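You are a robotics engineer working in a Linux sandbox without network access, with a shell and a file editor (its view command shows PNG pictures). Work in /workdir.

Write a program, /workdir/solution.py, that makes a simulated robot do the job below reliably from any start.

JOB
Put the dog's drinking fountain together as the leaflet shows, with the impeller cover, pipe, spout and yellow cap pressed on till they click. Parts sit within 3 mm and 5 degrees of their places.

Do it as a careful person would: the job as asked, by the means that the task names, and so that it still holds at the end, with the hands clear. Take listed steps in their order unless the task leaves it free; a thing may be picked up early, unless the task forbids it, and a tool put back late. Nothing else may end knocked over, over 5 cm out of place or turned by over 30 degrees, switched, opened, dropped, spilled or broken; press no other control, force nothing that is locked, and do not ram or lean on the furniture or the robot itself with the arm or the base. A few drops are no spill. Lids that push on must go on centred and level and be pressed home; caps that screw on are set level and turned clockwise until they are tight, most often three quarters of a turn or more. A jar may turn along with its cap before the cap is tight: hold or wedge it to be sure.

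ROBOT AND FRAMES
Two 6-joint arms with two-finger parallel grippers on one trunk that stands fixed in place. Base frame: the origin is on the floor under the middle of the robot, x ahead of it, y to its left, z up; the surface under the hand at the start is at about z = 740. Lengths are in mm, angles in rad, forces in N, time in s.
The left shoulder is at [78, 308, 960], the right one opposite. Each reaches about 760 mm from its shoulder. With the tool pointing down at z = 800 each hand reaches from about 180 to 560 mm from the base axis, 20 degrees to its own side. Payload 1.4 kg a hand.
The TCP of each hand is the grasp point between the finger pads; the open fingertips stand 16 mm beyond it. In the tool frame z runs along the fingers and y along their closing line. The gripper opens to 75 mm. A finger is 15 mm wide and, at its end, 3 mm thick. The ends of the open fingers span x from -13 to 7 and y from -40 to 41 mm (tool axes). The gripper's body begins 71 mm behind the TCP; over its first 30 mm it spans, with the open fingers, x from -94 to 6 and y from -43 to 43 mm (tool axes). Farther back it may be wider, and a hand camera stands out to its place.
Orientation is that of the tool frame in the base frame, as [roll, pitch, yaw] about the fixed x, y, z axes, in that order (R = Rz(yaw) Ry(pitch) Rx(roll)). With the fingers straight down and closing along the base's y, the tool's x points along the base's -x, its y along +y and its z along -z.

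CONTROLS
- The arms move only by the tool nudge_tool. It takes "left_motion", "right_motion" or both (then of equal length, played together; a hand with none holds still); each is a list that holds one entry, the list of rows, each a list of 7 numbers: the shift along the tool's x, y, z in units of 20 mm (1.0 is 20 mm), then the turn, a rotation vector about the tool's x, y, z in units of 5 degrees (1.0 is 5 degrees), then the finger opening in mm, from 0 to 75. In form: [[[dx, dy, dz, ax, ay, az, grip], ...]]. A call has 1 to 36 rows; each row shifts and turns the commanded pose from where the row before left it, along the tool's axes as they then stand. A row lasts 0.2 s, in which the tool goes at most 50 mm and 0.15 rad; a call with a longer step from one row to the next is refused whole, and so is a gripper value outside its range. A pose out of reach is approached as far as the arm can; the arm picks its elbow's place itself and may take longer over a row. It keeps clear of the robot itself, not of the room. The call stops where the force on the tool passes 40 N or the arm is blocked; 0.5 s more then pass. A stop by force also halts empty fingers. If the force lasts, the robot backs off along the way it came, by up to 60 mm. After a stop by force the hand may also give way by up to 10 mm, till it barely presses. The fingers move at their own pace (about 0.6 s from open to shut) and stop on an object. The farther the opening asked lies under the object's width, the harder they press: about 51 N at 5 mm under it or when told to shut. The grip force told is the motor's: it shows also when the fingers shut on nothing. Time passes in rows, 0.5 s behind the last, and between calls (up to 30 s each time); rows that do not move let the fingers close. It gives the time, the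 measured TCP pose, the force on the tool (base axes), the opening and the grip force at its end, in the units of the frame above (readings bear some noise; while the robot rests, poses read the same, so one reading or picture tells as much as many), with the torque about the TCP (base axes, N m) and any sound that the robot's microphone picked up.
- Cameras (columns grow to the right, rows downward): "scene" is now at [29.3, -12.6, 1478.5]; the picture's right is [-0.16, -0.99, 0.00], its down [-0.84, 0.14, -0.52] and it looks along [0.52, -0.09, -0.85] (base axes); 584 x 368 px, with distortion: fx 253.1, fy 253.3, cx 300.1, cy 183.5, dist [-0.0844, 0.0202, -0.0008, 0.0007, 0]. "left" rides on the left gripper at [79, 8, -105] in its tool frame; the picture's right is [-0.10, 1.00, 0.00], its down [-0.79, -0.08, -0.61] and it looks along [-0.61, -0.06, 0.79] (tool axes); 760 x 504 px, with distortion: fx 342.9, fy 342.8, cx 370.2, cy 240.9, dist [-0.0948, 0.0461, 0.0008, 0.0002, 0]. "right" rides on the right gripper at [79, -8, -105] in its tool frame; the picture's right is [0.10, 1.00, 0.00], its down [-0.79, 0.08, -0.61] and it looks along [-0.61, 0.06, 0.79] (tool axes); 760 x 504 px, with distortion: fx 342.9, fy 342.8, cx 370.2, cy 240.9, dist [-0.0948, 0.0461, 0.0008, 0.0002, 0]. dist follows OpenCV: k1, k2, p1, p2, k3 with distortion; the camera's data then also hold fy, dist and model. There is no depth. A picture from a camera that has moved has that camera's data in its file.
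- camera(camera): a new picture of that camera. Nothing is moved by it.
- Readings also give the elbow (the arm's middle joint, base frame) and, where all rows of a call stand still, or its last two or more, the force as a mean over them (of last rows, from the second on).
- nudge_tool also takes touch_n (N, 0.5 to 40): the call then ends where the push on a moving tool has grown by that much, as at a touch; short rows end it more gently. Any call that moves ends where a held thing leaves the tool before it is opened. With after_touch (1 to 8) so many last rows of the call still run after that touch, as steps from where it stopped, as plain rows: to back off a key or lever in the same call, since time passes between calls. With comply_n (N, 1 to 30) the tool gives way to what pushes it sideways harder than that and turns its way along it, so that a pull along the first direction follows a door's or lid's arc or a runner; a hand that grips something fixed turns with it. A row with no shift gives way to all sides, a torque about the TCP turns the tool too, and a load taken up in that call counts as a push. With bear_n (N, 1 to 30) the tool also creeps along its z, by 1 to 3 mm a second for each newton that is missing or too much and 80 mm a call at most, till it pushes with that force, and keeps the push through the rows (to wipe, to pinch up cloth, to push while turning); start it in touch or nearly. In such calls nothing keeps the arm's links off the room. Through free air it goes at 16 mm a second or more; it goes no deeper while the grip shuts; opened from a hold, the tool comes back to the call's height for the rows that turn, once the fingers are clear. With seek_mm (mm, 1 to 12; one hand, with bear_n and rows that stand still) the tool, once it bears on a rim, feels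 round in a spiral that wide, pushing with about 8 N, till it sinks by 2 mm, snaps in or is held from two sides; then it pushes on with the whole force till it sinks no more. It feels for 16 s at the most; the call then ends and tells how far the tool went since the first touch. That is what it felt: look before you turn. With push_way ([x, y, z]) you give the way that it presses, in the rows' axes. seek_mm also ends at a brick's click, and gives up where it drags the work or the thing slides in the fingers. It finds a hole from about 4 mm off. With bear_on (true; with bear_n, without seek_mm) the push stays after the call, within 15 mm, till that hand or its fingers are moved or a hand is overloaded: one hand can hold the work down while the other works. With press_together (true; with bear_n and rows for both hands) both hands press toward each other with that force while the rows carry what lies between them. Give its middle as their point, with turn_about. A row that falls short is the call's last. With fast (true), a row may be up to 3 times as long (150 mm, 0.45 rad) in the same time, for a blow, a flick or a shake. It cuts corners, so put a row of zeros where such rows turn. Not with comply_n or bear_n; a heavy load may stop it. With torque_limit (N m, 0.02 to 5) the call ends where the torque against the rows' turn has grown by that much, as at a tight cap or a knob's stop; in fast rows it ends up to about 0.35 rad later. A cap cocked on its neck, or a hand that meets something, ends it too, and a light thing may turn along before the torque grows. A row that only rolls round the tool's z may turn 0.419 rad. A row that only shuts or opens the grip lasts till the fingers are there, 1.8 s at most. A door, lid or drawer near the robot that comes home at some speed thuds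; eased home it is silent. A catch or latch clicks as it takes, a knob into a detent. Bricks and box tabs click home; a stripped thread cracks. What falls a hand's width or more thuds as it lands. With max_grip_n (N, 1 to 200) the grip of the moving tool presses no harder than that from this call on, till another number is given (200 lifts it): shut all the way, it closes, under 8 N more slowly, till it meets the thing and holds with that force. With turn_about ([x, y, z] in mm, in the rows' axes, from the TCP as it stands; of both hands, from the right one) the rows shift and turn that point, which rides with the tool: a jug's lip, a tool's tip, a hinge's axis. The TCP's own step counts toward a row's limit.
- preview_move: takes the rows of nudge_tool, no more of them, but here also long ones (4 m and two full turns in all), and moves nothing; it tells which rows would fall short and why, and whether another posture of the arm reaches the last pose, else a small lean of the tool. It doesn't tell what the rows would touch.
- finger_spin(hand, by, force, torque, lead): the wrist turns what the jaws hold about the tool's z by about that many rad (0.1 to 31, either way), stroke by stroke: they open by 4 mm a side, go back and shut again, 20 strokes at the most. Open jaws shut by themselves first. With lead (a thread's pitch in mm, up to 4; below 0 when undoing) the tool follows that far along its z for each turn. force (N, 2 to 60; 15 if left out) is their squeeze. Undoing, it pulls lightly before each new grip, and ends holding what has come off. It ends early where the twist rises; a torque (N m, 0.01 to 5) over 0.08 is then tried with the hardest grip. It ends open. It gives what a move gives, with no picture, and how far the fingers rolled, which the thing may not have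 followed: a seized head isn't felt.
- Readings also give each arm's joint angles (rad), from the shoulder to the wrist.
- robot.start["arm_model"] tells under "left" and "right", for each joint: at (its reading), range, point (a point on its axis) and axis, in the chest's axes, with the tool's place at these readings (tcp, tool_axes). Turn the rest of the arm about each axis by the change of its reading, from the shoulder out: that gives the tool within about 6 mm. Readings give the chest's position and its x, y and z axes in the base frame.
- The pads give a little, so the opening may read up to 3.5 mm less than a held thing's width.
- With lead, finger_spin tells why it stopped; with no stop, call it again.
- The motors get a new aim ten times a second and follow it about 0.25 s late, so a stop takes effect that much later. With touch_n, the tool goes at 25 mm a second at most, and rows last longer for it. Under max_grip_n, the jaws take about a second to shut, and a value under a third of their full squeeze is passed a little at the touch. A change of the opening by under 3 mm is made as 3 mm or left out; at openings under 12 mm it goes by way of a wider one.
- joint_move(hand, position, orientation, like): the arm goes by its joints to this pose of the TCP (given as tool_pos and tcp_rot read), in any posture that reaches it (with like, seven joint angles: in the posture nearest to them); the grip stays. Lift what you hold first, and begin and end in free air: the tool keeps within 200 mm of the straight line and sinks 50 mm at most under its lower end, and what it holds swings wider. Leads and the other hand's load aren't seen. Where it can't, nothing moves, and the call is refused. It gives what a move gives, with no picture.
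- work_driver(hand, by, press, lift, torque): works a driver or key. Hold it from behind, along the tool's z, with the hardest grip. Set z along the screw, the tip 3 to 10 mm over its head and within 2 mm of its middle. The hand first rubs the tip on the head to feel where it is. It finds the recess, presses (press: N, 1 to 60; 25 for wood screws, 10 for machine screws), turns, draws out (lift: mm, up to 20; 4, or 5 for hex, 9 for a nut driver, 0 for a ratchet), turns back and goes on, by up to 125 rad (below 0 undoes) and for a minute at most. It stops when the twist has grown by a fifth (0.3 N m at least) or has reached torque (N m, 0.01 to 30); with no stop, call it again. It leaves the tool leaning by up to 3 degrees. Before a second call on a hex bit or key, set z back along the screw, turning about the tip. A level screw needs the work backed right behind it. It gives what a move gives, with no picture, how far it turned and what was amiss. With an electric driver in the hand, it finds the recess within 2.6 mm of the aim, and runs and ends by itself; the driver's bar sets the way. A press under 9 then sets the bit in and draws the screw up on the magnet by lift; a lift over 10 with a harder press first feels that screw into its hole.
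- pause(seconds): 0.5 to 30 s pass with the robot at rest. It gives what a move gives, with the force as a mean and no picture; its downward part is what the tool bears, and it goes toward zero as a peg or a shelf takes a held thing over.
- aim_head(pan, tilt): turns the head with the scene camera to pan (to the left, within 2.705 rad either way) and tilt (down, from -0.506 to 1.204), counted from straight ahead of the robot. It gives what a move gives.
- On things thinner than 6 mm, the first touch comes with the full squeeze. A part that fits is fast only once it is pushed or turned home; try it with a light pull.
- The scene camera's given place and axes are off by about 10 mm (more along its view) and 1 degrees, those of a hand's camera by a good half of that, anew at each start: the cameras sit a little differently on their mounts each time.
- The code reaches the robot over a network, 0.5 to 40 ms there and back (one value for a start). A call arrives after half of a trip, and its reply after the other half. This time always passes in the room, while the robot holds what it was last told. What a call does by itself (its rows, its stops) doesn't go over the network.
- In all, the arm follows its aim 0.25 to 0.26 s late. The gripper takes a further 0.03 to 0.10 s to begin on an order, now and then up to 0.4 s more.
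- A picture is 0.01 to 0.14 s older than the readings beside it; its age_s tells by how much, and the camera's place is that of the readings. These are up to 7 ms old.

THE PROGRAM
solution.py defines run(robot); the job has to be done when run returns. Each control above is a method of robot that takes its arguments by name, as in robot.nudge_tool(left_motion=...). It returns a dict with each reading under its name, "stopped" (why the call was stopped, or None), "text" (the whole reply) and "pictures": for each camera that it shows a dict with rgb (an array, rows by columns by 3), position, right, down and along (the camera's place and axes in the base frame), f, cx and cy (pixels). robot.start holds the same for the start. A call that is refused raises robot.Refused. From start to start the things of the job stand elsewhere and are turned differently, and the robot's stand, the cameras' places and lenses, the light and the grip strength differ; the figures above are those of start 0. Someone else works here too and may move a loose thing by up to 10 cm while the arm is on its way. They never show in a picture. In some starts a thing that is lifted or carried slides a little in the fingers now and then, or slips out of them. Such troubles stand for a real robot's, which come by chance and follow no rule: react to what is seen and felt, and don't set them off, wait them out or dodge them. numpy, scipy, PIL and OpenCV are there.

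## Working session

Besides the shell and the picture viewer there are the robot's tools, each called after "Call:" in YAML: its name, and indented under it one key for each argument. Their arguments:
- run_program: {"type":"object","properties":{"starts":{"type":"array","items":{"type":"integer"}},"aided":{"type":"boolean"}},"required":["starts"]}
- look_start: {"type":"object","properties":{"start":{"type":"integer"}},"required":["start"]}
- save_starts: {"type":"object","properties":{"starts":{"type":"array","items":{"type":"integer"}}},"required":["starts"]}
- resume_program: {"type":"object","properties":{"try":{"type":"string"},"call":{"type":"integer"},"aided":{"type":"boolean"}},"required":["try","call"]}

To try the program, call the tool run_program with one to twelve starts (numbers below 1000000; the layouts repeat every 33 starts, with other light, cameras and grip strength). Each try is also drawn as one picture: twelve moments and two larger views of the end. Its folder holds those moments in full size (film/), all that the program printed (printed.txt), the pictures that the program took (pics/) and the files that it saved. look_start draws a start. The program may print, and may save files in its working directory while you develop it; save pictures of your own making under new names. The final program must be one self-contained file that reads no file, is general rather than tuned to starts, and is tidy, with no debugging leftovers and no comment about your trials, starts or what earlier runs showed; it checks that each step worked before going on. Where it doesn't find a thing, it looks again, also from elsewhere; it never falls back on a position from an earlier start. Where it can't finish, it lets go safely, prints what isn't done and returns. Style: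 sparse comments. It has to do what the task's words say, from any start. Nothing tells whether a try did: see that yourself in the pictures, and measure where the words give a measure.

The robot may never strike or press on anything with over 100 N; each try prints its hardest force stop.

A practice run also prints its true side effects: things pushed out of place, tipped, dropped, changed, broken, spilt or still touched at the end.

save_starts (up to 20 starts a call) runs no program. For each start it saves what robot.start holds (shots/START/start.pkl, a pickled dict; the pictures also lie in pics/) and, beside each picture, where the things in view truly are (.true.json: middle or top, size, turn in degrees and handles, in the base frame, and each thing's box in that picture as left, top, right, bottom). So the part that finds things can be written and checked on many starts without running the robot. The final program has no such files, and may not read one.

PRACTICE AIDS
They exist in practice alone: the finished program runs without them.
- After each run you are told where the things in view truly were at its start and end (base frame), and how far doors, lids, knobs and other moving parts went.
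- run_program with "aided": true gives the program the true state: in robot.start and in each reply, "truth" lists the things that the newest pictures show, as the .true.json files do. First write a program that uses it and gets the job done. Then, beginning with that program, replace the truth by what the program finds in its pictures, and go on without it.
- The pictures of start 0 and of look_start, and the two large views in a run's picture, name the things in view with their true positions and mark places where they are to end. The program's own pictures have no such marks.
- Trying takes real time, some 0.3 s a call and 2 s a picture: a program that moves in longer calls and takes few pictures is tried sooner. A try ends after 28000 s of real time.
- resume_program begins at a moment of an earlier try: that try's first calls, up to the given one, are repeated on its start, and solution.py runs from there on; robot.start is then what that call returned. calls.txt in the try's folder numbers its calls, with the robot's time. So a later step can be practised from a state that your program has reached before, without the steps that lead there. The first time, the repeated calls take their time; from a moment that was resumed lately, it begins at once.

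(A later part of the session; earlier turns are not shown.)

```bash
cd /workdir && ls && ls src dev | head -200 && wc -l src/*.py && grep -n "STEPS" -A 16 src/g_plan.py | head -60
```

```text
__pycache__
dev
out
pics
runs
shots
solution.py
src
start0
dev:
__pycache__
ba.py
ba2.py
base.py
build.sh
e1.py
e2.py
e3.py
e4.py
e5.py
e6.py
exp.sh
exp_head.py
h_cap.py
head.py
kin.py
layouts.py
layouts2.py
lg.sh
lib.py
mk.sh
mkx.py
mock.py
mont.py
p1.py
p10.py
p11.py
p11b.py
p12.py
p12b.py
p13.py
p13b.py
p14.py
p15.py
p16.py
p17.py
p18.py
p19.py
p2.py
p20.py
p3.py
p4.py
p5.py
p6.py
p7.py
p8.py
p9.py
peek.py
pics.py
rep.sh
replay.py
ring.sh
seg.sh
shapes0.py
shapes1.py
sm.py
src_p10
src_p13
src_p15
src_p18
src_p20
src_p7
src_p9
sub.py
t1.py
t10.py
t11.py
t12.py
t13.py
t14.py
t2.py
t20.py
t21.py
t22.py
t23.py
t24.py
t25.py
t26.py
t27.py
t3.py
t30.py
t31.py
t32.py
t33.py
t34.py
t35.py
t36.py
t37.py
t38.py
t39.py
t4.py
t40.py
t41.py
t42.py
t43.py
t44.py
t45.py
t46.py
t47.py
t48.py
t49.py
t5.py
t50.py
t6.py
t60.py
t61.py
t62.py
t63.py
t64.py
t65.py
t66.py
t67.py
t68.py
t69.py
t7.py
t70.py
t71.py
t72.py
t73.py
t74.py
t75.py
t8.py
t80.py
t81.py
t82.py
t83.py
t84.py
t9.py
t90.py
t91.py
t92.py
truth.py
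unused.py
vis.py
wig.txt
x1.py
z_debug.py

src:
a_geo.py
b_shapes.py
c_vision.py
d_arm.py
e_world.py
f_scene.py
g_plan.py
h_job.py
  154 src/a_geo.py
  276 src/b_shapes.py
  181 src/c_vision.py
  137 src/d_arm.py
  167 src/e_world.py
  341 src/f_scene.py
  250 src/g_plan.py
  501 src/h_job.py
 2007 total
17:STEPS = {
18-    MOTOR: Step(BASIN, 8., 9, 40, 17, (15.5, 23.7)),
19-    IMPELLER: Step(MOTOR, 10., 18, 20, 12, (3, 28)),
20-    COVER: Step(MOTOR, 24.3, 7, 50, 17, (9.5, 19), clicks=True),
21-    RING: Step(COVER, -.5, 19, 8, 7, (21, 24), short=12.),
22-    PIPE: Step(COVER, 19., 12, 50, 17, (5.8, 77), clicks=True),
23-    PLATE: Step(BASIN, 66., 62, 50, 7, (19, 3.8), threads=True),
24-    FILTER: Step(PLATE, 3.8, 6, 25, 12, (16, 18)),
25-    DISH: Step(BASIN, 86., 42, 50, 7, (22, 8.2), threads=True),
26-    SPOUT: Step(PIPE, 64.7, 12, 50, 17, (9, 19.8), clicks=True),
27-    CAP: Step(SPOUT, 20., 8, 50, 17, (3, 16), clicks=True),
28-}
29-
30-
31-class Move:
32-    """One pick and one set-down: the hand, its pose on the part, and the spot unless it is the part's seat."""
33-
--
99:        return next(body for body in self.scene.bodies() if body.shape is STEPS[part.shape].host)
100-
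101-    def seat(self, part):
102-        """Where the part belongs."""
103-        host, x = self.host(part), 0.
104-        if part.shape is FILTER:
105-            taken = [other.local[0, 3] for other in self.scene.parts if other.parent is host and other is not part]
106-            x = -np.sign(taken[0]) * SEAT_OFFSET if taken else SEAT_OFFSET
107:        return aligned(host.T @ shift(x, 0, STEPS[part.shape].height))
108-
109-    def setting(self, hand, part, spot, grasp):
110-        """Cost and grasp for setting a part down on a spot, or on its seat."""
111:        step = STEPS[part.shape]
112-        T, rise = (shift(0, 0, step.short) @ self.seat(part), step.stroke + 14) if spot is None else (spot, 25)
113-        cost, turned = self.best(hand, T, grasp, self.opening(part.shape, 4), rise, part)
114-        return cost + 1.5 * (spot is None and step.clicks) * (np.pi - tilt(grasp)), turned
115-
116-    def leg(self, part, grasps, goals, known):
117-        """The best move from where the part is to one of the goals (cost, spot); known keeps each grasp's best goal."""
118-        best = Move()
119-        for k, (cost, hand, grasp) in enumerate(grasps):
120-            cost += .4 * part.tried[hand, round(grasp[2, 2], 2)]
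121-            if cost < best.cost and goals:
122-                taking, turned = self.best(hand, part.T, grasp, self.opening(part.shape, 6), 35)
123-                if cost + taking < best.cost:
124-                    if k not in known:
125-                        known[k] = min(Move(extra + self.setting(hand, part, spot, grasp)[0], spot=spot)
126-                                       for extra, spot in goals)
127-                    best = min(best, Move(cost + taking + known[k].cost, hand, turned, known[k].spot))
--
172:        (radius, height), moves = STEPS[part.shape].top, []
173-        for lean in self.LEANS:
174-            R = turn(1, -lean)[:3, :3] @ DOWN
175-            touch = frame(R, UP * height - R @ [.5 - np.clip(60 * R[2, 0], -6.5, 6.5), 0, TIP])
176-            for hand in HANDS:
177-                cost, turned = self.best(hand, aligned(part.T), touch, 2 * radius, 20, part)
178-                moves.append(Move(cost + 3 * abs(lean), hand, turned))
179-        return min(moves)
180-
181-    def nearest(self, part):
182-        return min(HANDS, key=lambda hand: norm(part.T[:2, 3] - self.scene.tools[hand].chain.base))
183-
```

```bash
cd /workdir && cat src/h_job.py
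```

```text
# ---------------------------------------------------------------- the job

class Hands:
    """Moving and looking with one hand at a time."""
    VIEWPOINTS = {'right': [(260, -160, 5), (400, -110, 5), (460, -400, 5), (270, -430, 5)],
                  'left': [(270, 130, 5), (400, 50, 12), (460, 230, 5), (270, 330, 5)]}
    TOURS = [(0, 0, 0, 0), (45, -45, -20, 0), (-20, 55, 0, .35), (60, 30, -10, -.35)]

    def __init__(self, robot):
        self.link = Link(robot)
        self.arms = {hand: Arm(self.link, hand) for hand in HANDS}
        self.scene = Scene(self.arms, robot.start['pictures'])
        self.planner = Planner(self.scene)
        self.hand, self.load, self.tours = None, None, 0

    @property
    def arm(self):
        return self.arms[self.hand]

    @property
    def tool(self):
        return self.scene.tools[self.hand]

    def follow(self, path, step=40., free=True):
        try:
            self.arm.move(path, step, free)
        finally:
            self.tool.moved(self.arm.q)

    def slide(self, T, step=20., free=True):
        """Takes the hand straight to T."""
        d = between(self.tool.T, T)
        n = int(norm(d[:3]) / 20) + 1
        q, room = self.tool.joints(np.array([nudged(self.tool.T, d * (i + 1) / n) for i in range(n)]))
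        if room[-1] < -.04:
            raise Trouble('it is out of reach')
        self.follow(list(q[room >= -.04]), step, free)

    def rise(self, by, step=14.):
        self.follow([self.planner.raised(self.hand, self.tool.T, self.tool.T[2, 3] + by * f) for f in (.5, 1)], step)

    def travel(self, T):
        """Takes the hand over everything to above T."""
        path = self.planner.route(self.hand, T, self.load)
        if not self.arm.synced:
            self.follow(path[:1])
            self.arm.sync()
        self.follow(path)

    def visit(self, X):
        self.travel(self.planner.vantage(self.hand, X))

    def withdraw(self):
        self.travel(self.planner.viewpoint(self.hand, np.array([250, np.sign(self.arm.chain.base[1]) * 420]), 245, 5))

    def use(self, hand):
        if self.hand not in (None, hand):
            self.withdraw()
        self.hand = hand

    def shoot(self):
        return Shot(self.hand, self.link.picture(self.hand), self.arm.q, self.arm.width)

    def look(self):
        view = self.scene.view(self.shoot())
        self.scene.observe(view)
        if self.scene.basin.missed:
            self.scene.follow_basin(view)
        return view

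    def tour(self):
        """Pictures of the whole table, from other places each time."""
        shots, (dx, dy, dlean, heading) = [], self.TOURS[self.tours % len(self.TOURS)]
        self.tours += 1
        for hand, points in self.VIEWPOINTS.items():
            self.use(hand)
            self.arm.grip = 0.
            for x, y, lean in points:
                self.travel(self.planner.viewpoint(hand, np.array([x + dx, y + dy]), 245, lean + dlean, heading))
                shots.append(self.shoot())
        return shots

    def catch_up(self):
        for hand, arm in self.arms.items():
            self.scene.tools[hand].moved(arm.q)

    def survey(self):
        scene, pictures = self.scene, self.link.robot.start['pictures']
        shots = [Shot(hand, pictures[hand], arm.q, arm.width) for hand, arm in self.arms.items()]
        for _ in self.TOURS:
            shots += self.tour()
            scene.balance(shots)
            if scene.find_basin(shots):
                break
        else:
            raise Trouble('the basin is not to be seen')
        scene.find_boards(shots)
        scene.find_leaflet(shots)
        doubtful = scene.survey(shots, scene.parts, 130)
        self.catch_up()
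        if doubtful:
            scene.survey(shots + self.tour(), doubtful, 130)
            self.catch_up()

    def search(self, part):
        """Looks for a lost part all over the table, and then on its seat, where it may hang askew."""
        self.scene.survey(self.tour(), [part], 400)
        self.catch_up()
        if part.local is None and part.carried:
            T = self.planner.seat(part)
            self.use(HANDS[self.tours % 2])
            self.visit(T[:3, 3])
            view = self.look()
            part.put(T, doubt(T, 2, 4, .04), self.planner.host(part))
            part.missed = 1
            self.scene.recapture(part, view, 18)
            if part.missed:
                part.parent = part.local = None
        if part.local is None:
            raise Trouble('it is not to be seen')


class Job(Hands):
    """Picks the parts up and puts them on, checking each."""

    def inspect(self, part):
        """Looks at a loose part from near by, and makes sure how it and its neighbours rest."""
        view = self.look()
        if not self.scene.settle(part, view):
            part.local = None
            raise Trouble('it is not where it was')
        for other in self.scene.parts:
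            if other.missed and other.local is not None and not other.parent and norm(other.centre - part.centre) < 200:
                self.scene.settle(other, view, other.shape.sure + .05)

    def approach(self, part):
        """Brings an open hand over a loose part; returns the move once a near look has borne it out."""
        move = self.planner.plan(part)
        for _ in range(5):
            before = part.T
            self.use(move.hand or self.planner.nearest(part))
            self.arm.grip = self.planner.opening(part.shape, 6)
            known = move.hand and not part.missed and tilt(part.T) < 40 * DEG
            above = part.T @ move.grasp if known else self.planner.vantage(self.hand, part.centre)
            self.travel(above)
            self.inspect(part)
            move = self.planner.plan(part)
            if norm(between(before, part.T)[:3]) < 12 and move.hand in (self.hand, None):
                break
        if move.hand != self.hand:
            raise Trouble('there is no way to take it')
        if norm(between(above, part.T @ move.grasp)[3:]) > .3 or tilt(part.T) > 40 * DEG:
            self.travel(part.T @ move.grasp)
        return move

    def pick(self, part):
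        """Takes a loose part up; returns the spot that it is to go to, or None for its seat."""
        move = self.approach(part)
        way = part.T[:3, 2] if tilt(part.T) < 40 * DEG else UP
        height = min(part.shape.height - part.shape.grip[1] + 8, 35) if way is not UP else part.shape.radius + 12
        above = shift(*way * height) @ part.T @ move.grasp
        part.tried[move.hand, round(move.grasp[2, 2], 2)] += 1
        self.slide(self.tool.truly(self.planner.raised(self.hand, above, above[2, 3])), 30)
        for _ in range(3):
            self.look()
            if part.missed and not self.scene.in_basin(part):  # in there, the hand's own shadow can hide it
                raise Trouble('it has moved')
            if norm(between(self.tool.T, part.T @ move.grasp)[:3]) < 1.5:
                break
            self.slide(part.T @ move.grasp, 12)
        if norm(between(self.tool.T, part.T @ move.grasp)[:3]) > 6:
            raise Trouble('the hand does not get to it')
        pinches_host = part.shape.soft and self.scene.in_basin(part)
        self.grip(part, pinches_host)
        span = part.shape.height if abs(move.grasp[2, 1]) > .7 else 2 * part.shape.grip[0]
        if not .55 < self.arm.width / span < 1.25:
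            self.arm.fingers(self.planner.opening(part.shape, 6))
            raise Trouble('the fingers missed it')
        self.take(part)
        if STEPS[part.shape].tight and self.scene.in_basin(part) and self.offset(part)[0] < 6:
            self.wiggle(shift(0, 0, 3) @ self.tool.T, 6)  # wedged in its seat, it would drag its host along
        self.rise(22, 12)
        if pinches_host:
            self.grip(part)
        self.check_load()
        return move.spot

    def grip(self, part, lightly=False):
        """Shuts the fingers on a part; lightly, they leave a soft one round."""
        self.arm.fingers(self.planner.opening(part.shape, -2) * lightly, STEPS[part.shape].force)
        self.tool.moved(self.arm.q)

    def take(self, part):
        """Notes the part as held: the pads have centred it and set its axis square to the closing line, or along it."""
        shape, T = part.shape, inv(self.tool.T) @ part.T
        band, keep = (shape.middle, [0, 1, 0]) if abs(T[1, 2]) > .7 else (UP * np.mean(shape.grip[1:]), [1, 0, 1])
        at = app(T, band)
        at[1] = 0
        T = aligned(T, unit(T[:3, 2] * keep))
        T = self.tool.T @ shift(*at - app(T, band)) @ T
        A = lever(T[:3, 3] - app(T, band)) @ block_diag(*[self.tool.T[:3, :3]] * 2)
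        prior = A @ np.diag([1, .5, 2, .02, .04, .01] if shape.soft else [.8, .3, .8, .01, .025, .01]) ** 2 @ A.T
        part.put(T, prior + doubt(T, 0, 0, 0, .04 * (shape is PLATE)), self.tool)
        self.load, part.carried = part, True

    def holds(self):
        return self.arm.width > self.load.shape.grip[0] * .5

    def check_load(self):
        """Makes sure that the load is still held, and how."""
        part = self.load
        if not self.holds():
            raise Trouble('it slipped from the fingers')
        view = self.look()
        if part.missed:
            part.loosen(4 * self.scene.looseness(part))
            self.scene.observe(view, [part])
        if part.missed:
            self.scene.recapture(part, view)
        if part.missed and part.shape.soft:
            raise Trouble('it is not seen in the fingers')

    def release(self, parent):
        part, self.load = self.load, None
        part.put(part.T, doubt(part.T, 1.2, 1.5, .02, .02 * (part.shape is PLATE) + .001), parent)
        self.arm.fingers(self.planner.opening(part.shape, 4))
        self.tool.moved(self.arm.q)
        self.rise(part.shape.height - part.shape.grip[1] + 6)

    def goal(self, spot):
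        """The hand's pose, by height, that brings the load over a spot or over its seat."""
        part = self.load
        grasp = self.planner.setting(self.hand, part, spot, inv(part.local))[1]
        if grasp is None:
            return None
        spin = grasp @ part.local

        def pose(height):
            return shift(0, 0, height) @ (self.planner.seat(part) if spot is None else spot) @ spin @ inv(part.local)
        return pose

    def park(self, spot=None):
        """Sets the load down on the table: on this spot if it can, else on another."""
        part = self.load
        goal = spot is not None and self.goal(spot) or self.goal(self.planner.refuge(self.hand, part))
        if not goal:
            raise Trouble('there is no way to set it down')
        self.travel(goal(25))
        self.slide(goal(14), 25)
        self.check_load()
        self.slide(goal(-2), 6, False)
        self.arm.relax()
        self.release(None)
        self.rise(50, 30)
        self.inspect(part)

    def offset(self, part):
        """How far a part is to the side of its seat, and above it."""
        d = between(self.planner.seat(part), part.T)
        return norm(d[:2]), d[2]

    def engaged(self, part):
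        (side, gap), step = self.offset(part), STEPS[part.shape]
        return side < 4.2 and -5 < gap < max(step.stroke - 2, step.short + 5) and tilt(part.T) < 15 * DEG

    def looks_home(self, part, tamps):
        side, gap = self.offset(part)
        highest = 2.5 + 1.2 * min(tamps, 2) - .7 * tilt(part.T) * part.shape.radius
        return not part.missed and side < 4 and -4.5 < gap < highest and tilt(part.T) < 4.5 * DEG

    def clicked(self, part):
        return STEPS[part.shape].clicks and self.link.snaps > 0

    def press(self, part, T, depth, most):
        """Lowers the hand to T and pushes harder and harder, till a click or this depth; stops early on a rim.

        Tells whether the part bore the whole force."""
        step, target, force, borne = STEPS[part.shape], T, 0, False
        with suppress(Trouble):
            self.slide(shift(0, 0, -1.5) @ T, 6, False)
            while True:
                *aside, left = self.tool.T[:3, 3] - T[:3, 3]
                deflected = left > .65 * step.stroke and norm(aside) > (2.5 if force else 4.5)
                on_rim = deflected or left > step.stroke - 2 and force > 7
                if force >= most or self.clicked(part) or left < -depth or on_rim:
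                    break
                if not self.load:
                    target = shift(*-.5 * np.array(aside), 0) @ target
                force = max(force + 5, 7)
                self.arm.push(self.tool.joints(target)[0], -force * UP)
                self.tool.moved(self.arm.q)
            borne = force >= most and left >= -depth
            self.arm.relax()
        self.tool.moved(self.arm.q)
        host = self.planner.host(part)
        host.loosen(.1 * self.scene.looseness(host))
        return borne

    def hover(self, goal, height, extras, along):
        """Comes to this height over the seat, and so far along the line of sight, looking and correcting on the way."""
        aside = along * unit((self.load.T - self.scene.cameras[self.hand].T)[:2, 3])
        for k, extra in enumerate((*extras, 0, 0, 0)):
            self.slide(shift(*aside, 0) @ goal(height + extra), 10 if k else 25)
            self.check_load()
            if not extra and norm(between(self.planner.seat(self.load), self.load.T)[:2] - aside) < .9:
                break

    def wiggle(self, T, force):
        """Twists a load that binds to and fro about its axis, under a light force (upward above 0), till it gives."""
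        height, grasp = self.tool.T[2, 3], inv(self.load.local)
        with suppress(Trouble):
            for twist in (12, -12, 12, -12, 0):
                q, room = self.tool.joints(T @ inv(grasp) @ turn(2, twist * DEG) @ grasp)
                if room > 0 and abs(self.tool.T[2, 3] - height) < 8:
                    self.arm.push(q, force * UP)
                    self.tool.moved(self.arm.q)
            self.arm.relax()
        self.tool.moved(self.arm.q)

    def thread(self, part, goal):
        """Lowers a part down the pipe in stages, till it is home or binds; tells if it is on the pipe."""
        top, holdups, stuck = STEPS[part.shape].stroke - 4, 0, False
        while holdups < 2 and self.offset(part)[1] > 4:
            gap = self.offset(part)[1]
            if gap < top:
                self.arm.fingers(0, 5)  # lightly held, it can swing in line with the pipe
            if stuck and gap >= top:
                self.wiggle(goal(gap - 3), -6)
            else:
                self.press(part, goal(max(gap - 14, 0)), -5, STEPS[part.shape].push)
            part.loosen(.2 * self.scene.looseness(part))
            self.check_load()
            stuck = self.offset(part)[1] > gap - 5
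            if stuck:
                holdups += 1
                with suppress(Trouble):
                    self.slide(goal(self.offset(part)[1]), 6, False)
        return self.offset(part)[1] < top

    def push_on(self, part, goal):
        """Presses a part into or onto its seat; tells if it is on."""
        step = STEPS[part.shape]
        if part.shape.soft:
            self.grip(part, lightly=True)
        self.press(part, goal(step.short), 2.5 if step.tight else -3.5, step.push)
        if step.short:
            return True
        part.loosen(.2 * self.scene.looseness(part))
        self.check_load()
        return self.engaged(part) or self.clicked(part)

    def install(self):
        """Brings the load onto its seat and lets go of it there."""
        part, step = self.load, STEPS[self.load.shape]
        goal = self.goal(None)
        if not goal:
            return self.park()
        self.travel(goal(step.stroke + 14))
        self.check_load()
        # One camera is least sure of distance, so further tries feel for the seat nearer and farther.
        for attempt, along in enumerate((0, -1.8, 1.8, 0, -3.3, 3.3)):
            goal = self.goal(None)
            if not goal or part.missed:
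                break
            # Drawn far back up, a part that has caught on the pipe would lift the pump out of its seat.
            self.hover(goal, step.stroke + 3, () if attempt and step.threads else (11, 5), along)
            if self.thread(part, goal) if step.threads else self.push_on(part, goal):
                self.release(self.planner.host(part))
                return self.check_seat(part)
        self.park()

    def check_seat(self, part):
        """Sees how a part sits that was let go or pressed; one that was let go short should have dropped home."""
        step, gap = STEPS[part.shape], self.offset(part)[1]
        short = gap if step.threads and gap > 4 else step.short
        if short:
            T = frame(aligned(part.T)[:3, :3], self.planner.seat(part)[:3, 3] + short / 4 * UP)
            part.put(T, doubt(T, 1.5, short / 4, .03, .001 + .03 * (part.shape is PLATE)), part.parent)
        for from_above in (False, True):
            if from_above:
                self.visit(part.centre)
            view = self.look()
            gap = self.offset(part)[1]
            if short or part.missed:
                self.scene.recapture(part, view, -gap, *[short - gap] * step.threads)
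            if not part.missed:
                break

    def tamp(self, part):
        """Presses a part that is on its seat home with the fingertips; tells whether it bore the whole force."""
        move, step = self.planner.tamping(part), STEPS[part.shape]
        if move.grasp is None:
            raise Trouble('there is no way to press on it')
        self.use(move.hand)
        self.arm.grip = 2. * step.top[0]
        self.travel(aligned(part.T) @ move.grasp)
        for above in (25, 12, 5):
            self.slide(shift(0, 0, above) @ aligned(part.T) @ move.grasp, 20)
            self.look()
        borne = self.press(part, shift(0, 0, -self.offset(part)[1]) @ aligned(part.T) @ move.grasp,
                           *((9, 32) if step.clicks else (3, max(step.push, 12))))
        self.rise(20)
        part.loosen(.5 * self.scene.looseness(part))
        self.check_seat(part)
        return borne

    def recover(self, part, reason):
        """Gets the hand clear after trouble, and looks for a part that has left it."""
        if self.load and (part.missed or 'left the tool' in reason):
            self.grip(part)
        self.link.call('pause', seconds=2.)
        self.tool.moved(self.arm.q)
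        dropped = self.load and not self.holds()
        if dropped:
            self.load, xy = None, part.centre[:2]
            if self.offset(part)[0] < 10:
                T = frame(aligned(part.T)[:3, :3], self.planner.seat(part)[:3, 3] + 3 * UP)
                part.put(T, doubt(T, 2, 4, .04), self.planner.host(part))
            else:
                part.put(part.shape.resting(xy, self.scene.floor(xy)), doubt(part.T, 5, 3, .05))
            part.missed = 1
        elif self.load and STEPS[part.shape].threads and self.engaged(part):
            self.release(self.planner.host(part))
        self.rise(30)
        if not self.load:
            self.arm.grip = self.planner.opening(part.shape, 6)
        if part.local is not None and not part.parent:
            self.visit(part.centre)
            self.inspect(part)
        elif part.seated:
            self.rise(10)
            self.scene.recapture(part, self.look())

    def assemble(self, part):
        """Goes on till the part is seen in its place, and has clicked if it should."""
        reason, tamps, firm = 'it does not go home', 0, 0
        for _ in range(18):
            try:
                if part.local is None:
                    self.search(part)
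                if self.load or not part.seated:
                    spot, tamps, firm = None if self.load else self.pick(part), 0, 0
                    if spot is None and part.local[2, 2] < 0:
                        self.install()
                    else:
                        self.park(spot)
                elif self.engaged(part) and not part.missed and tamps < (3 if tilt(part.T) < 4.5 * DEG else 1):
                    tamps += 1
                    firm += self.tamp(part)
                else:
                    part.put(part.T, self.scene.looseness(part))
            except (Trouble, np.linalg.LinAlgError) as trouble:
                reason = str(trouble)
                with suppress(Trouble):
                    self.recover(part, reason)
            silent = firm >= 2 or not STEPS[part.shape].clicks
            if part.seated and (self.clicked(part) or silent and self.looks_home(part, tamps)):
                return self.accept(part)
        raise Trouble(f'{part.shape.name}: {reason}')

    def accept(self, part):
        """Notes a part as home. A click that it still owes is not credited to the next part."""
        clicks = STEPS[part.shape].clicks
        if clicks and not self.clicked(part):
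            print(f'The {part.shape.name} looks home and was pressed hard, but its click was not made out.')
        self.link.snaps = min(self.link.snaps - clicks, 0)
        T = aligned(frame(part.T[:3, :3], self.planner.seat(part)[:3, 3]))
        part.tie(T, doubt(T, .6, .4, .005, 1))

    def finish(self):
        """Lets go of whatever is still held and draws the hand back."""
        if self.load:
            with suppress(Trouble):
                self.park()
        if self.load:
            drop = self.load.T[2, 3] - self.scene.floor(self.load.centre[:2])
            with suppress(Trouble):
                self.slide(shift(0, 0, -drop) @ self.tool.T, 6, False)
            self.release(None)
        self.withdraw()

    def run(self):
        left = list(self.scene.parts)
        try:
            self.survey()
            while left:
                self.assemble(left[0])
                left.pop(0)
        except (Trouble, np.linalg.LinAlgError) as trouble:
            print(f'Stopped ({trouble}). Not put on:', ', '.join(part.shape.name for part in left))
        with suppress(Trouble):
            self.finish()
        for part in self.scene.parts:
            if part.home and part.missed > 2:
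                print(f'The {part.shape.name} was put on, but is no longer seen in its place.')


def run(robot):
    Job(robot).run()
```

```bash
cd /workdir && cat dev/build.sh && cat src/g_plan.py
```

```text
#!/bin/bash
# build.sh [final]
cd /workdir; cat src/[a-z]_*.py > solution.py; [ "$1" = final ] || cat dev/z_debug.py $EXTRA >> solution.py; python3 -m py_compile solution.py && wc -l solution.py


# ---------------------------------------------------------------- planning

class Step:
    """How a part goes on: onto which host, how high on it, over what stroke, and how hard it is held and pushed.

    top is the radius and height at which fingertips can press on it; short is how far above its seat it is let go;
    a part that threads slides down the pipe."""

    def __init__(self, host, height, stroke, force, push, top, clicks=False, short=0., threads=False):
        self.host, self.height, self.stroke, self.force, self.push = host, height, stroke, force, push
        self.top, self.clicks, self.short, self.threads = top, clicks, short, threads
        self.tight = push > 7


STEPS = {
    MOTOR: Step(BASIN, 8., 9, 40, 17, (15.5, 23.7)),
    IMPELLER: Step(MOTOR, 10., 18, 20, 12, (3, 28)),
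    COVER: Step(MOTOR, 24.3, 7, 50, 17, (9.5, 19), clicks=True),
    RING: Step(COVER, -.5, 19, 8, 7, (21, 24), short=12.),
    PIPE: Step(COVER, 19., 12, 50, 17, (5.8, 77), clicks=True),
    PLATE: Step(BASIN, 66., 62, 50, 7, (19, 3.8), threads=True),
    FILTER: Step(PLATE, 3.8, 6, 25, 12, (16, 18)),
    DISH: Step(BASIN, 86., 42, 50, 7, (22, 8.2), threads=True),
    SPOUT: Step(PIPE, 64.7, 12, 50, 17, (9, 19.8), clicks=True),
    CAP: Step(SPOUT, 20., 8, 50, 17, (3, 16), clicks=True),
}


class Move:
    """One pick and one set-down: the hand, its pose on the part, and the spot unless it is the part's seat."""

    def __init__(self, cost=np.inf, hand=None, grasp=None, spot=None):
        self.cost, self.hand, self.grasp, self.spot = cost, hand, grasp, spot

    def __lt__(self, other):
        return self.cost < other.cost


class Planner:
    SPINS = np.array([turn(2, a) for a in np.arange(24) * np.pi / 12])
    LEANS = np.array([0, 7, 14, 21, 28, 35, 42, 49, -10, -20, -30]) * DEG
    ODD_LEANS = np.outer([42, 49, 56, 63, 75, 90, 105, 120, 135, 143, 151], [1, -1]).ravel() * DEG
    RELAY = 1.2

    def __init__(self, scene):
        self.scene = scene

    @staticmethod
    def opening(shape, gap):
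        return min(2 * (shape.grip[0] + gap), 75)

    @staticmethod
    def grasp(shape, lean, depth=None):
        """The tool's pose on a part, leaning by so much from its axis, with the pads on its band."""
        _, low, high = shape.grip
        R = turn(1, -lean)[:3, :3] @ DOWN
        depth = depth or min((high - low) / 2, 8)
        tips = [R[2] @ [x, 0, depth] for x in (-6, 7)]
        z = low - min(tips) if abs(lean) < 65 * DEG else min((low + high) / 2, shape.height - 3.5 - max(tips))
        return frame(R, UP * z + R @ [0, 0, depth - TIP])

    def clearance(self, T, width, skip=None):
        """By how much the hand keeps its least margins at T, and by how much it misses comfortable ones."""
        points = hand_points(round(width))
        X, far = app(T, points), norm(points - [0, 0, TIP]).clip(0, 130)
        gap = np.minimum(X[:, 2] - TABLE, 25)
        if self.scene.leaflet is not None:
            gap = np.minimum(gap, LEAFLET.distance(app(inv(self.scene.leaflet), X)) - .07 * far)
        for body in self.scene.bodies():
            near = norm(X - body.centre) < body.shape.reach + 15
            near &= X[:, 2] < body.centre[2] + min(body.shape.reach, 60) + 15
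            if body is not skip and near.any():
                gap[near] = np.minimum(gap[near], body.shape.distance(app(inv(body.T), X[near])))
        return (gap - 1.2 - .03 * far).min(), (1 + .1 * far - gap).max().clip(0)

    def best(self, hand, T, grasp, width, rise, skip=None):
        """The cheapest turn of a grasp about the axis of a part at T: cost and grasp."""
        tool = self.scene.tools[hand]
        held = skip is not None and skip.parent is tool
        grasps = turn(2, np.arctan2(T[2, 1], T[2, 0])) @ self.SPINS @ grasp
        poses = T @ grasps
        q, room = tool.joints(poses)
        room = np.minimum(room, tool.joints(shift(0, 0, rise) @ poses)[1] + .02)
        costs = 8 * (.16 - room).clip(0) + 1.2 * abs(q[:, 4] - np.pi / 2) + .2 * abs(q[:, 5]) ** 2 + abs(poses[:, 2, 1])
        costs[(room < .04 - .025 * held) | (poses[:, 2, 2] > -.5)] = np.inf
        found = np.inf, None
        for k in np.argsort(costs):
            if costs[k] >= found[0]:
                break
            clear, tight = self.clearance(poses[k], width, skip)
            cost = costs[k] + .12 * tight + 2 * max(-clear, 0)
            if cost < found[0] and clear > -1.5 - 2 * held:
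                found = cost, grasps[k]
        return found

    def host(self, part):
        return next(body for body in self.scene.bodies() if body.shape is STEPS[part.shape].host)

    def seat(self, part):
        """Where the part belongs."""
        host, x = self.host(part), 0.
        if part.shape is FILTER:
            taken = [other.local[0, 3] for other in self.scene.parts if other.parent is host and other is not part]
            x = -np.sign(taken[0]) * SEAT_OFFSET if taken else SEAT_OFFSET
        return aligned(host.T @ shift(x, 0, STEPS[part.shape].height))

    def setting(self, hand, part, spot, grasp):
        """Cost and grasp for setting a part down on a spot, or on its seat."""
        step = STEPS[part.shape]
        T, rise = (shift(0, 0, step.short) @ self.seat(part), step.stroke + 14) if spot is None else (spot, 25)
        cost, turned = self.best(hand, T, grasp, self.opening(part.shape, 4), rise, part)
        return cost + 1.5 * (spot is None and step.clicks) * (np.pi - tilt(grasp)), turned

    def leg(self, part, grasps, goals, known):
        """The best move from where the part is to one of the goals (cost, spot); known keeps each grasp's best goal."""
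        best = Move()
        for k, (cost, hand, grasp) in enumerate(grasps):
            cost += .4 * part.tried[hand, round(grasp[2, 2], 2)]
            if cost < best.cost and goals:
                taking, turned = self.best(hand, part.T, grasp, self.opening(part.shape, 6), 35)
                if cost + taking < best.cost:
                    if k not in known:
                        known[k] = min(Move(extra + self.setting(hand, part, spot, grasp)[0], spot=spot)
                                       for extra, spot in goals)
                    best = min(best, Move(cost + taking + known[k].cost, hand, turned, known[k].spot))
        return best

    def first_leg(self, part, grasps, goals, stops):
        """The first move toward a goal: straight there, or by a stop (how it will rest, and goals that lead there)."""
        known, here, between_goals = {}, part.local, []
        direct = self.leg(part, grasps, goals, known)
        if direct.cost < self.RELAY + .4:
            return direct
        for part.local, ways in stops:
            rest = self.RELAY + self.leg(part, grasps, goals, known).cost
            between_goals += [(rest + extra, spot) for extra, spot in ways if rest < direct.cost]
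        part.local = here
        return min(direct, self.leg(part, grasps, between_goals, {}))

    def spots(self, part, reach):
        """Free level places, best first, for arms that each want it within some reach."""
        scene, radius = self.scene, part.shape.radius
        xy = scene.GRID[::3, ::3][scene.firm[::3, ::3]]
        ring = part.shape.drum()[:16, :2] / radius
        floor, inner = scene.floor(xy), scene.floor(xy[:, None] + ring * (min(radius, 30) + 10))
        level = (inner == floor[:, None]).all(1) & (scene.floor(xy[:, None] + ring * (radius + 8)).max(1) == floor)
        room = np.min([norm(xy - other.centre[:2]) - other.shape.radius - radius for other in scene.bodies()
                       if other is not part and other.shape is not BOARD], 0)
        cost = (60 - room).clip(0) * .6 + .01 * norm(xy - scene.basin.T[:2, 3])
        for hand, (near, far) in reach.items():
            distance = norm(xy - scene.tools[hand].chain.base)
            cost += (distance - far).clip(0) + (near - distance).clip(0)
        cost[~level | (room < 14)] = np.inf
        while np.isfinite(cost).any():
            yield xy[cost.argmin()]
            cost[norm(xy - xy[cost.argmin()]) < 45] = np.inf

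    def plan(self, part):
        """The next move for a loose part: to its seat, to where the other arm reaches, or more upright."""
        if tilt(part.T) > 40 * DEG:
            return self.righting(part)
        shape = part.shape
        grasps = [(max(lean, -1.5 * lean), hand, self.grasp(shape, lean)) for hand in HANDS for lean in self.LEANS]
        spots = [shape.resting(xy, self.scene.floor(xy))
                 for xy in islice(self.spots(part, {hand: (250, 440) for hand in HANDS}), 5)]
        return self.first_leg(part, grasps, [(0, None)], [(spot, [(0, spot)]) for spot in spots])

    def tamping(self, part):
        """The hand, and its pose on an upright part, that presses on it best with the fingertips."""
        (radius, height), moves = STEPS[part.shape].top, []
        for lean in self.LEANS:
            R = turn(1, -lean)[:3, :3] @ DOWN
            touch = frame(R, UP * height - R @ [.5 - np.clip(60 * R[2, 0], -6.5, 6.5), 0, TIP])
            for hand in HANDS:
                cost, turned = self.best(hand, aligned(part.T), touch, 2 * radius, 20, part)
                moves.append(Move(cost + 3 * abs(lean), hand, turned))
        return min(moves)

    def nearest(self, part):
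        return min(HANDS, key=lambda hand: norm(part.T[:2, 3] - self.scene.tools[hand].chain.base))

    def refuge(self, hand, part):
        """A spot on which the hand can set its load down, upright or else as it hangs."""
        for R in (np.eye(3), part.T[:3, :3]):
            for xy in islice(self.spots(part, {hand: (280, 420)}), 8):
                spot = part.shape.resting(xy, self.scene.floor(xy), R)
                if self.setting(hand, part, spot, inv(part.local))[1] is not None:
                    return spot
        raise Trouble('there is no room to set it down')

    def righting(self, part):
        """A move that sets a fallen part upright, or lays it so that the next can; let go askew, it tips further."""
        shape, hand, profile = part.shape, self.nearest(part), part.shape.lathes[0].a
        depths, across = ((0, 4.5), (1, 1.5)), shift(*shape.middle) @ turn(1, -np.pi / 2)
        grasps = [(cost, hand, self.grasp(shape, lean, depth)) for cost, depth in depths for lean in self.ODD_LEANS]
        if shape.height < 2 * shape.grip[0] and not shape.soft:  # a short part can also be taken by its ends
            grasps += [(cost + 2.5, hand, across @ shift(0, 0, depth - TIP) @ turn(2, side * np.pi / 2))
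                       for cost, depth in depths for side in (1, -1)]
        places, yaws = list(islice(self.spots(part, {hand: (330, 410)}), 3)), np.arange(12) * np.pi / 6
        slack = .5 * np.arctan2(profile[profile[:, 1] < 1, 0].max(), shape.height / 2)

        def spot(xy, yaw, angle):
            return shape.resting(xy, self.scene.floor(xy), (turn(2, yaw) @ turn(1, angle))[:3, :3])
        goals = [(f, spot(xy, yaw, f * slack)) for xy in places for f in (0, .5, 1) for yaw in yaws[:12 if f else 1]]
        stops = [(spot(xy, yaw, shape.lying), [(f, spot(xy, yaw, shape.lying + f * 20 * DEG)) for f in (0, .5, 1)])
                 for xy in places[:2] for yaw in yaws]
        return self.first_leg(part, grasps, goals, stops)

    def viewpoint(self, hand, xy, height, lean, heading=0.):
        away = xy - self.scene.tools[hand].chain.base
        return pointing([*xy, TABLE + height], .6 * np.arctan2(away[1], away[0]) + heading, lean * DEG)

    def vantage(self, hand, X):
        """A pose from which the hand's camera has a near view of a point, clear of the fingers."""
        tool, mount = self.scene.tools[hand], self.scene.cameras[hand].local

        def flaw(T):
            T = tool.truly(self.route(hand, T)[-1])
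            x, y, z = app(inv(T @ mount), X)
            return np.hypot(x, y + .25 * z) / max(z, 1) + z / 600 + 3 * max(.15 - tool.joints(T)[1], 0)
        stands = [(X[:2] + back * unit(tool.chain.base - X[:2]), lean)
                  for back, lean in ((50, 5), (130, 20), (15, -5), (-20, -15), (-70, -30))]
        return min((self.viewpoint(hand, xy, 150, lean, heading) for xy, lean in stands for heading in (0, .6, -.6)),
                   key=flaw)

    def raised(self, hand, T, z):
        """Joint angles that put the hand about over T at height z, drawn in or out as far as need be."""
        tool = self.scene.tools[hand]
        inward = unit(np.r_[tool.chain.base - T[:2, 3], 0])
        q, room = tool.joints(np.array([shift(*(inward * d + UP * (z - T[2, 3]))) @ T
                                        for d in sorted(range(-63, 140, 7), key=abs)]))
        free = np.flatnonzero(room > .02)
        q = q[free[0] if len(free) else room.argmax()]
        return q.clip(tool.chain.limits[:, 0] + .02, tool.chain.limits[:, 1] - .02)

    def route(self, hand, T, load=None):
        """Joint angles that lead over everything on the table, to above T."""
        tool, bodies = self.scene.tools[hand], self.scene.bodies()
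        top = max([TABLE + 92] + [app(body.T, body.shape.drum())[:, 2].max() for body in bodies
                                  if body.shape is not BOARD and body is not load])
        points = np.vstack([hand_points(75), *([app(load.local, load.shape.drum())] if load else [])])
        z = top + 28 - min((points @ pose[2, :3]).min() for pose in (tool.T, T))
        first, last = self.raised(hand, tool.T, max(z, tool.T[2, 3])), self.raised(hand, T, max(z, T[2, 3]))
        path = list(np.linspace(first, last, 2 + int(abs(last - first)[1:3].max() / .3)))
        for i, q in enumerate(path[1:-1], 1):
            pose = tool.truly(q)
            path[i] = self.raised(hand, pose, max(pose[2, 3], top + 28 - (points @ pose[2, :3]).min()))
        return path
```

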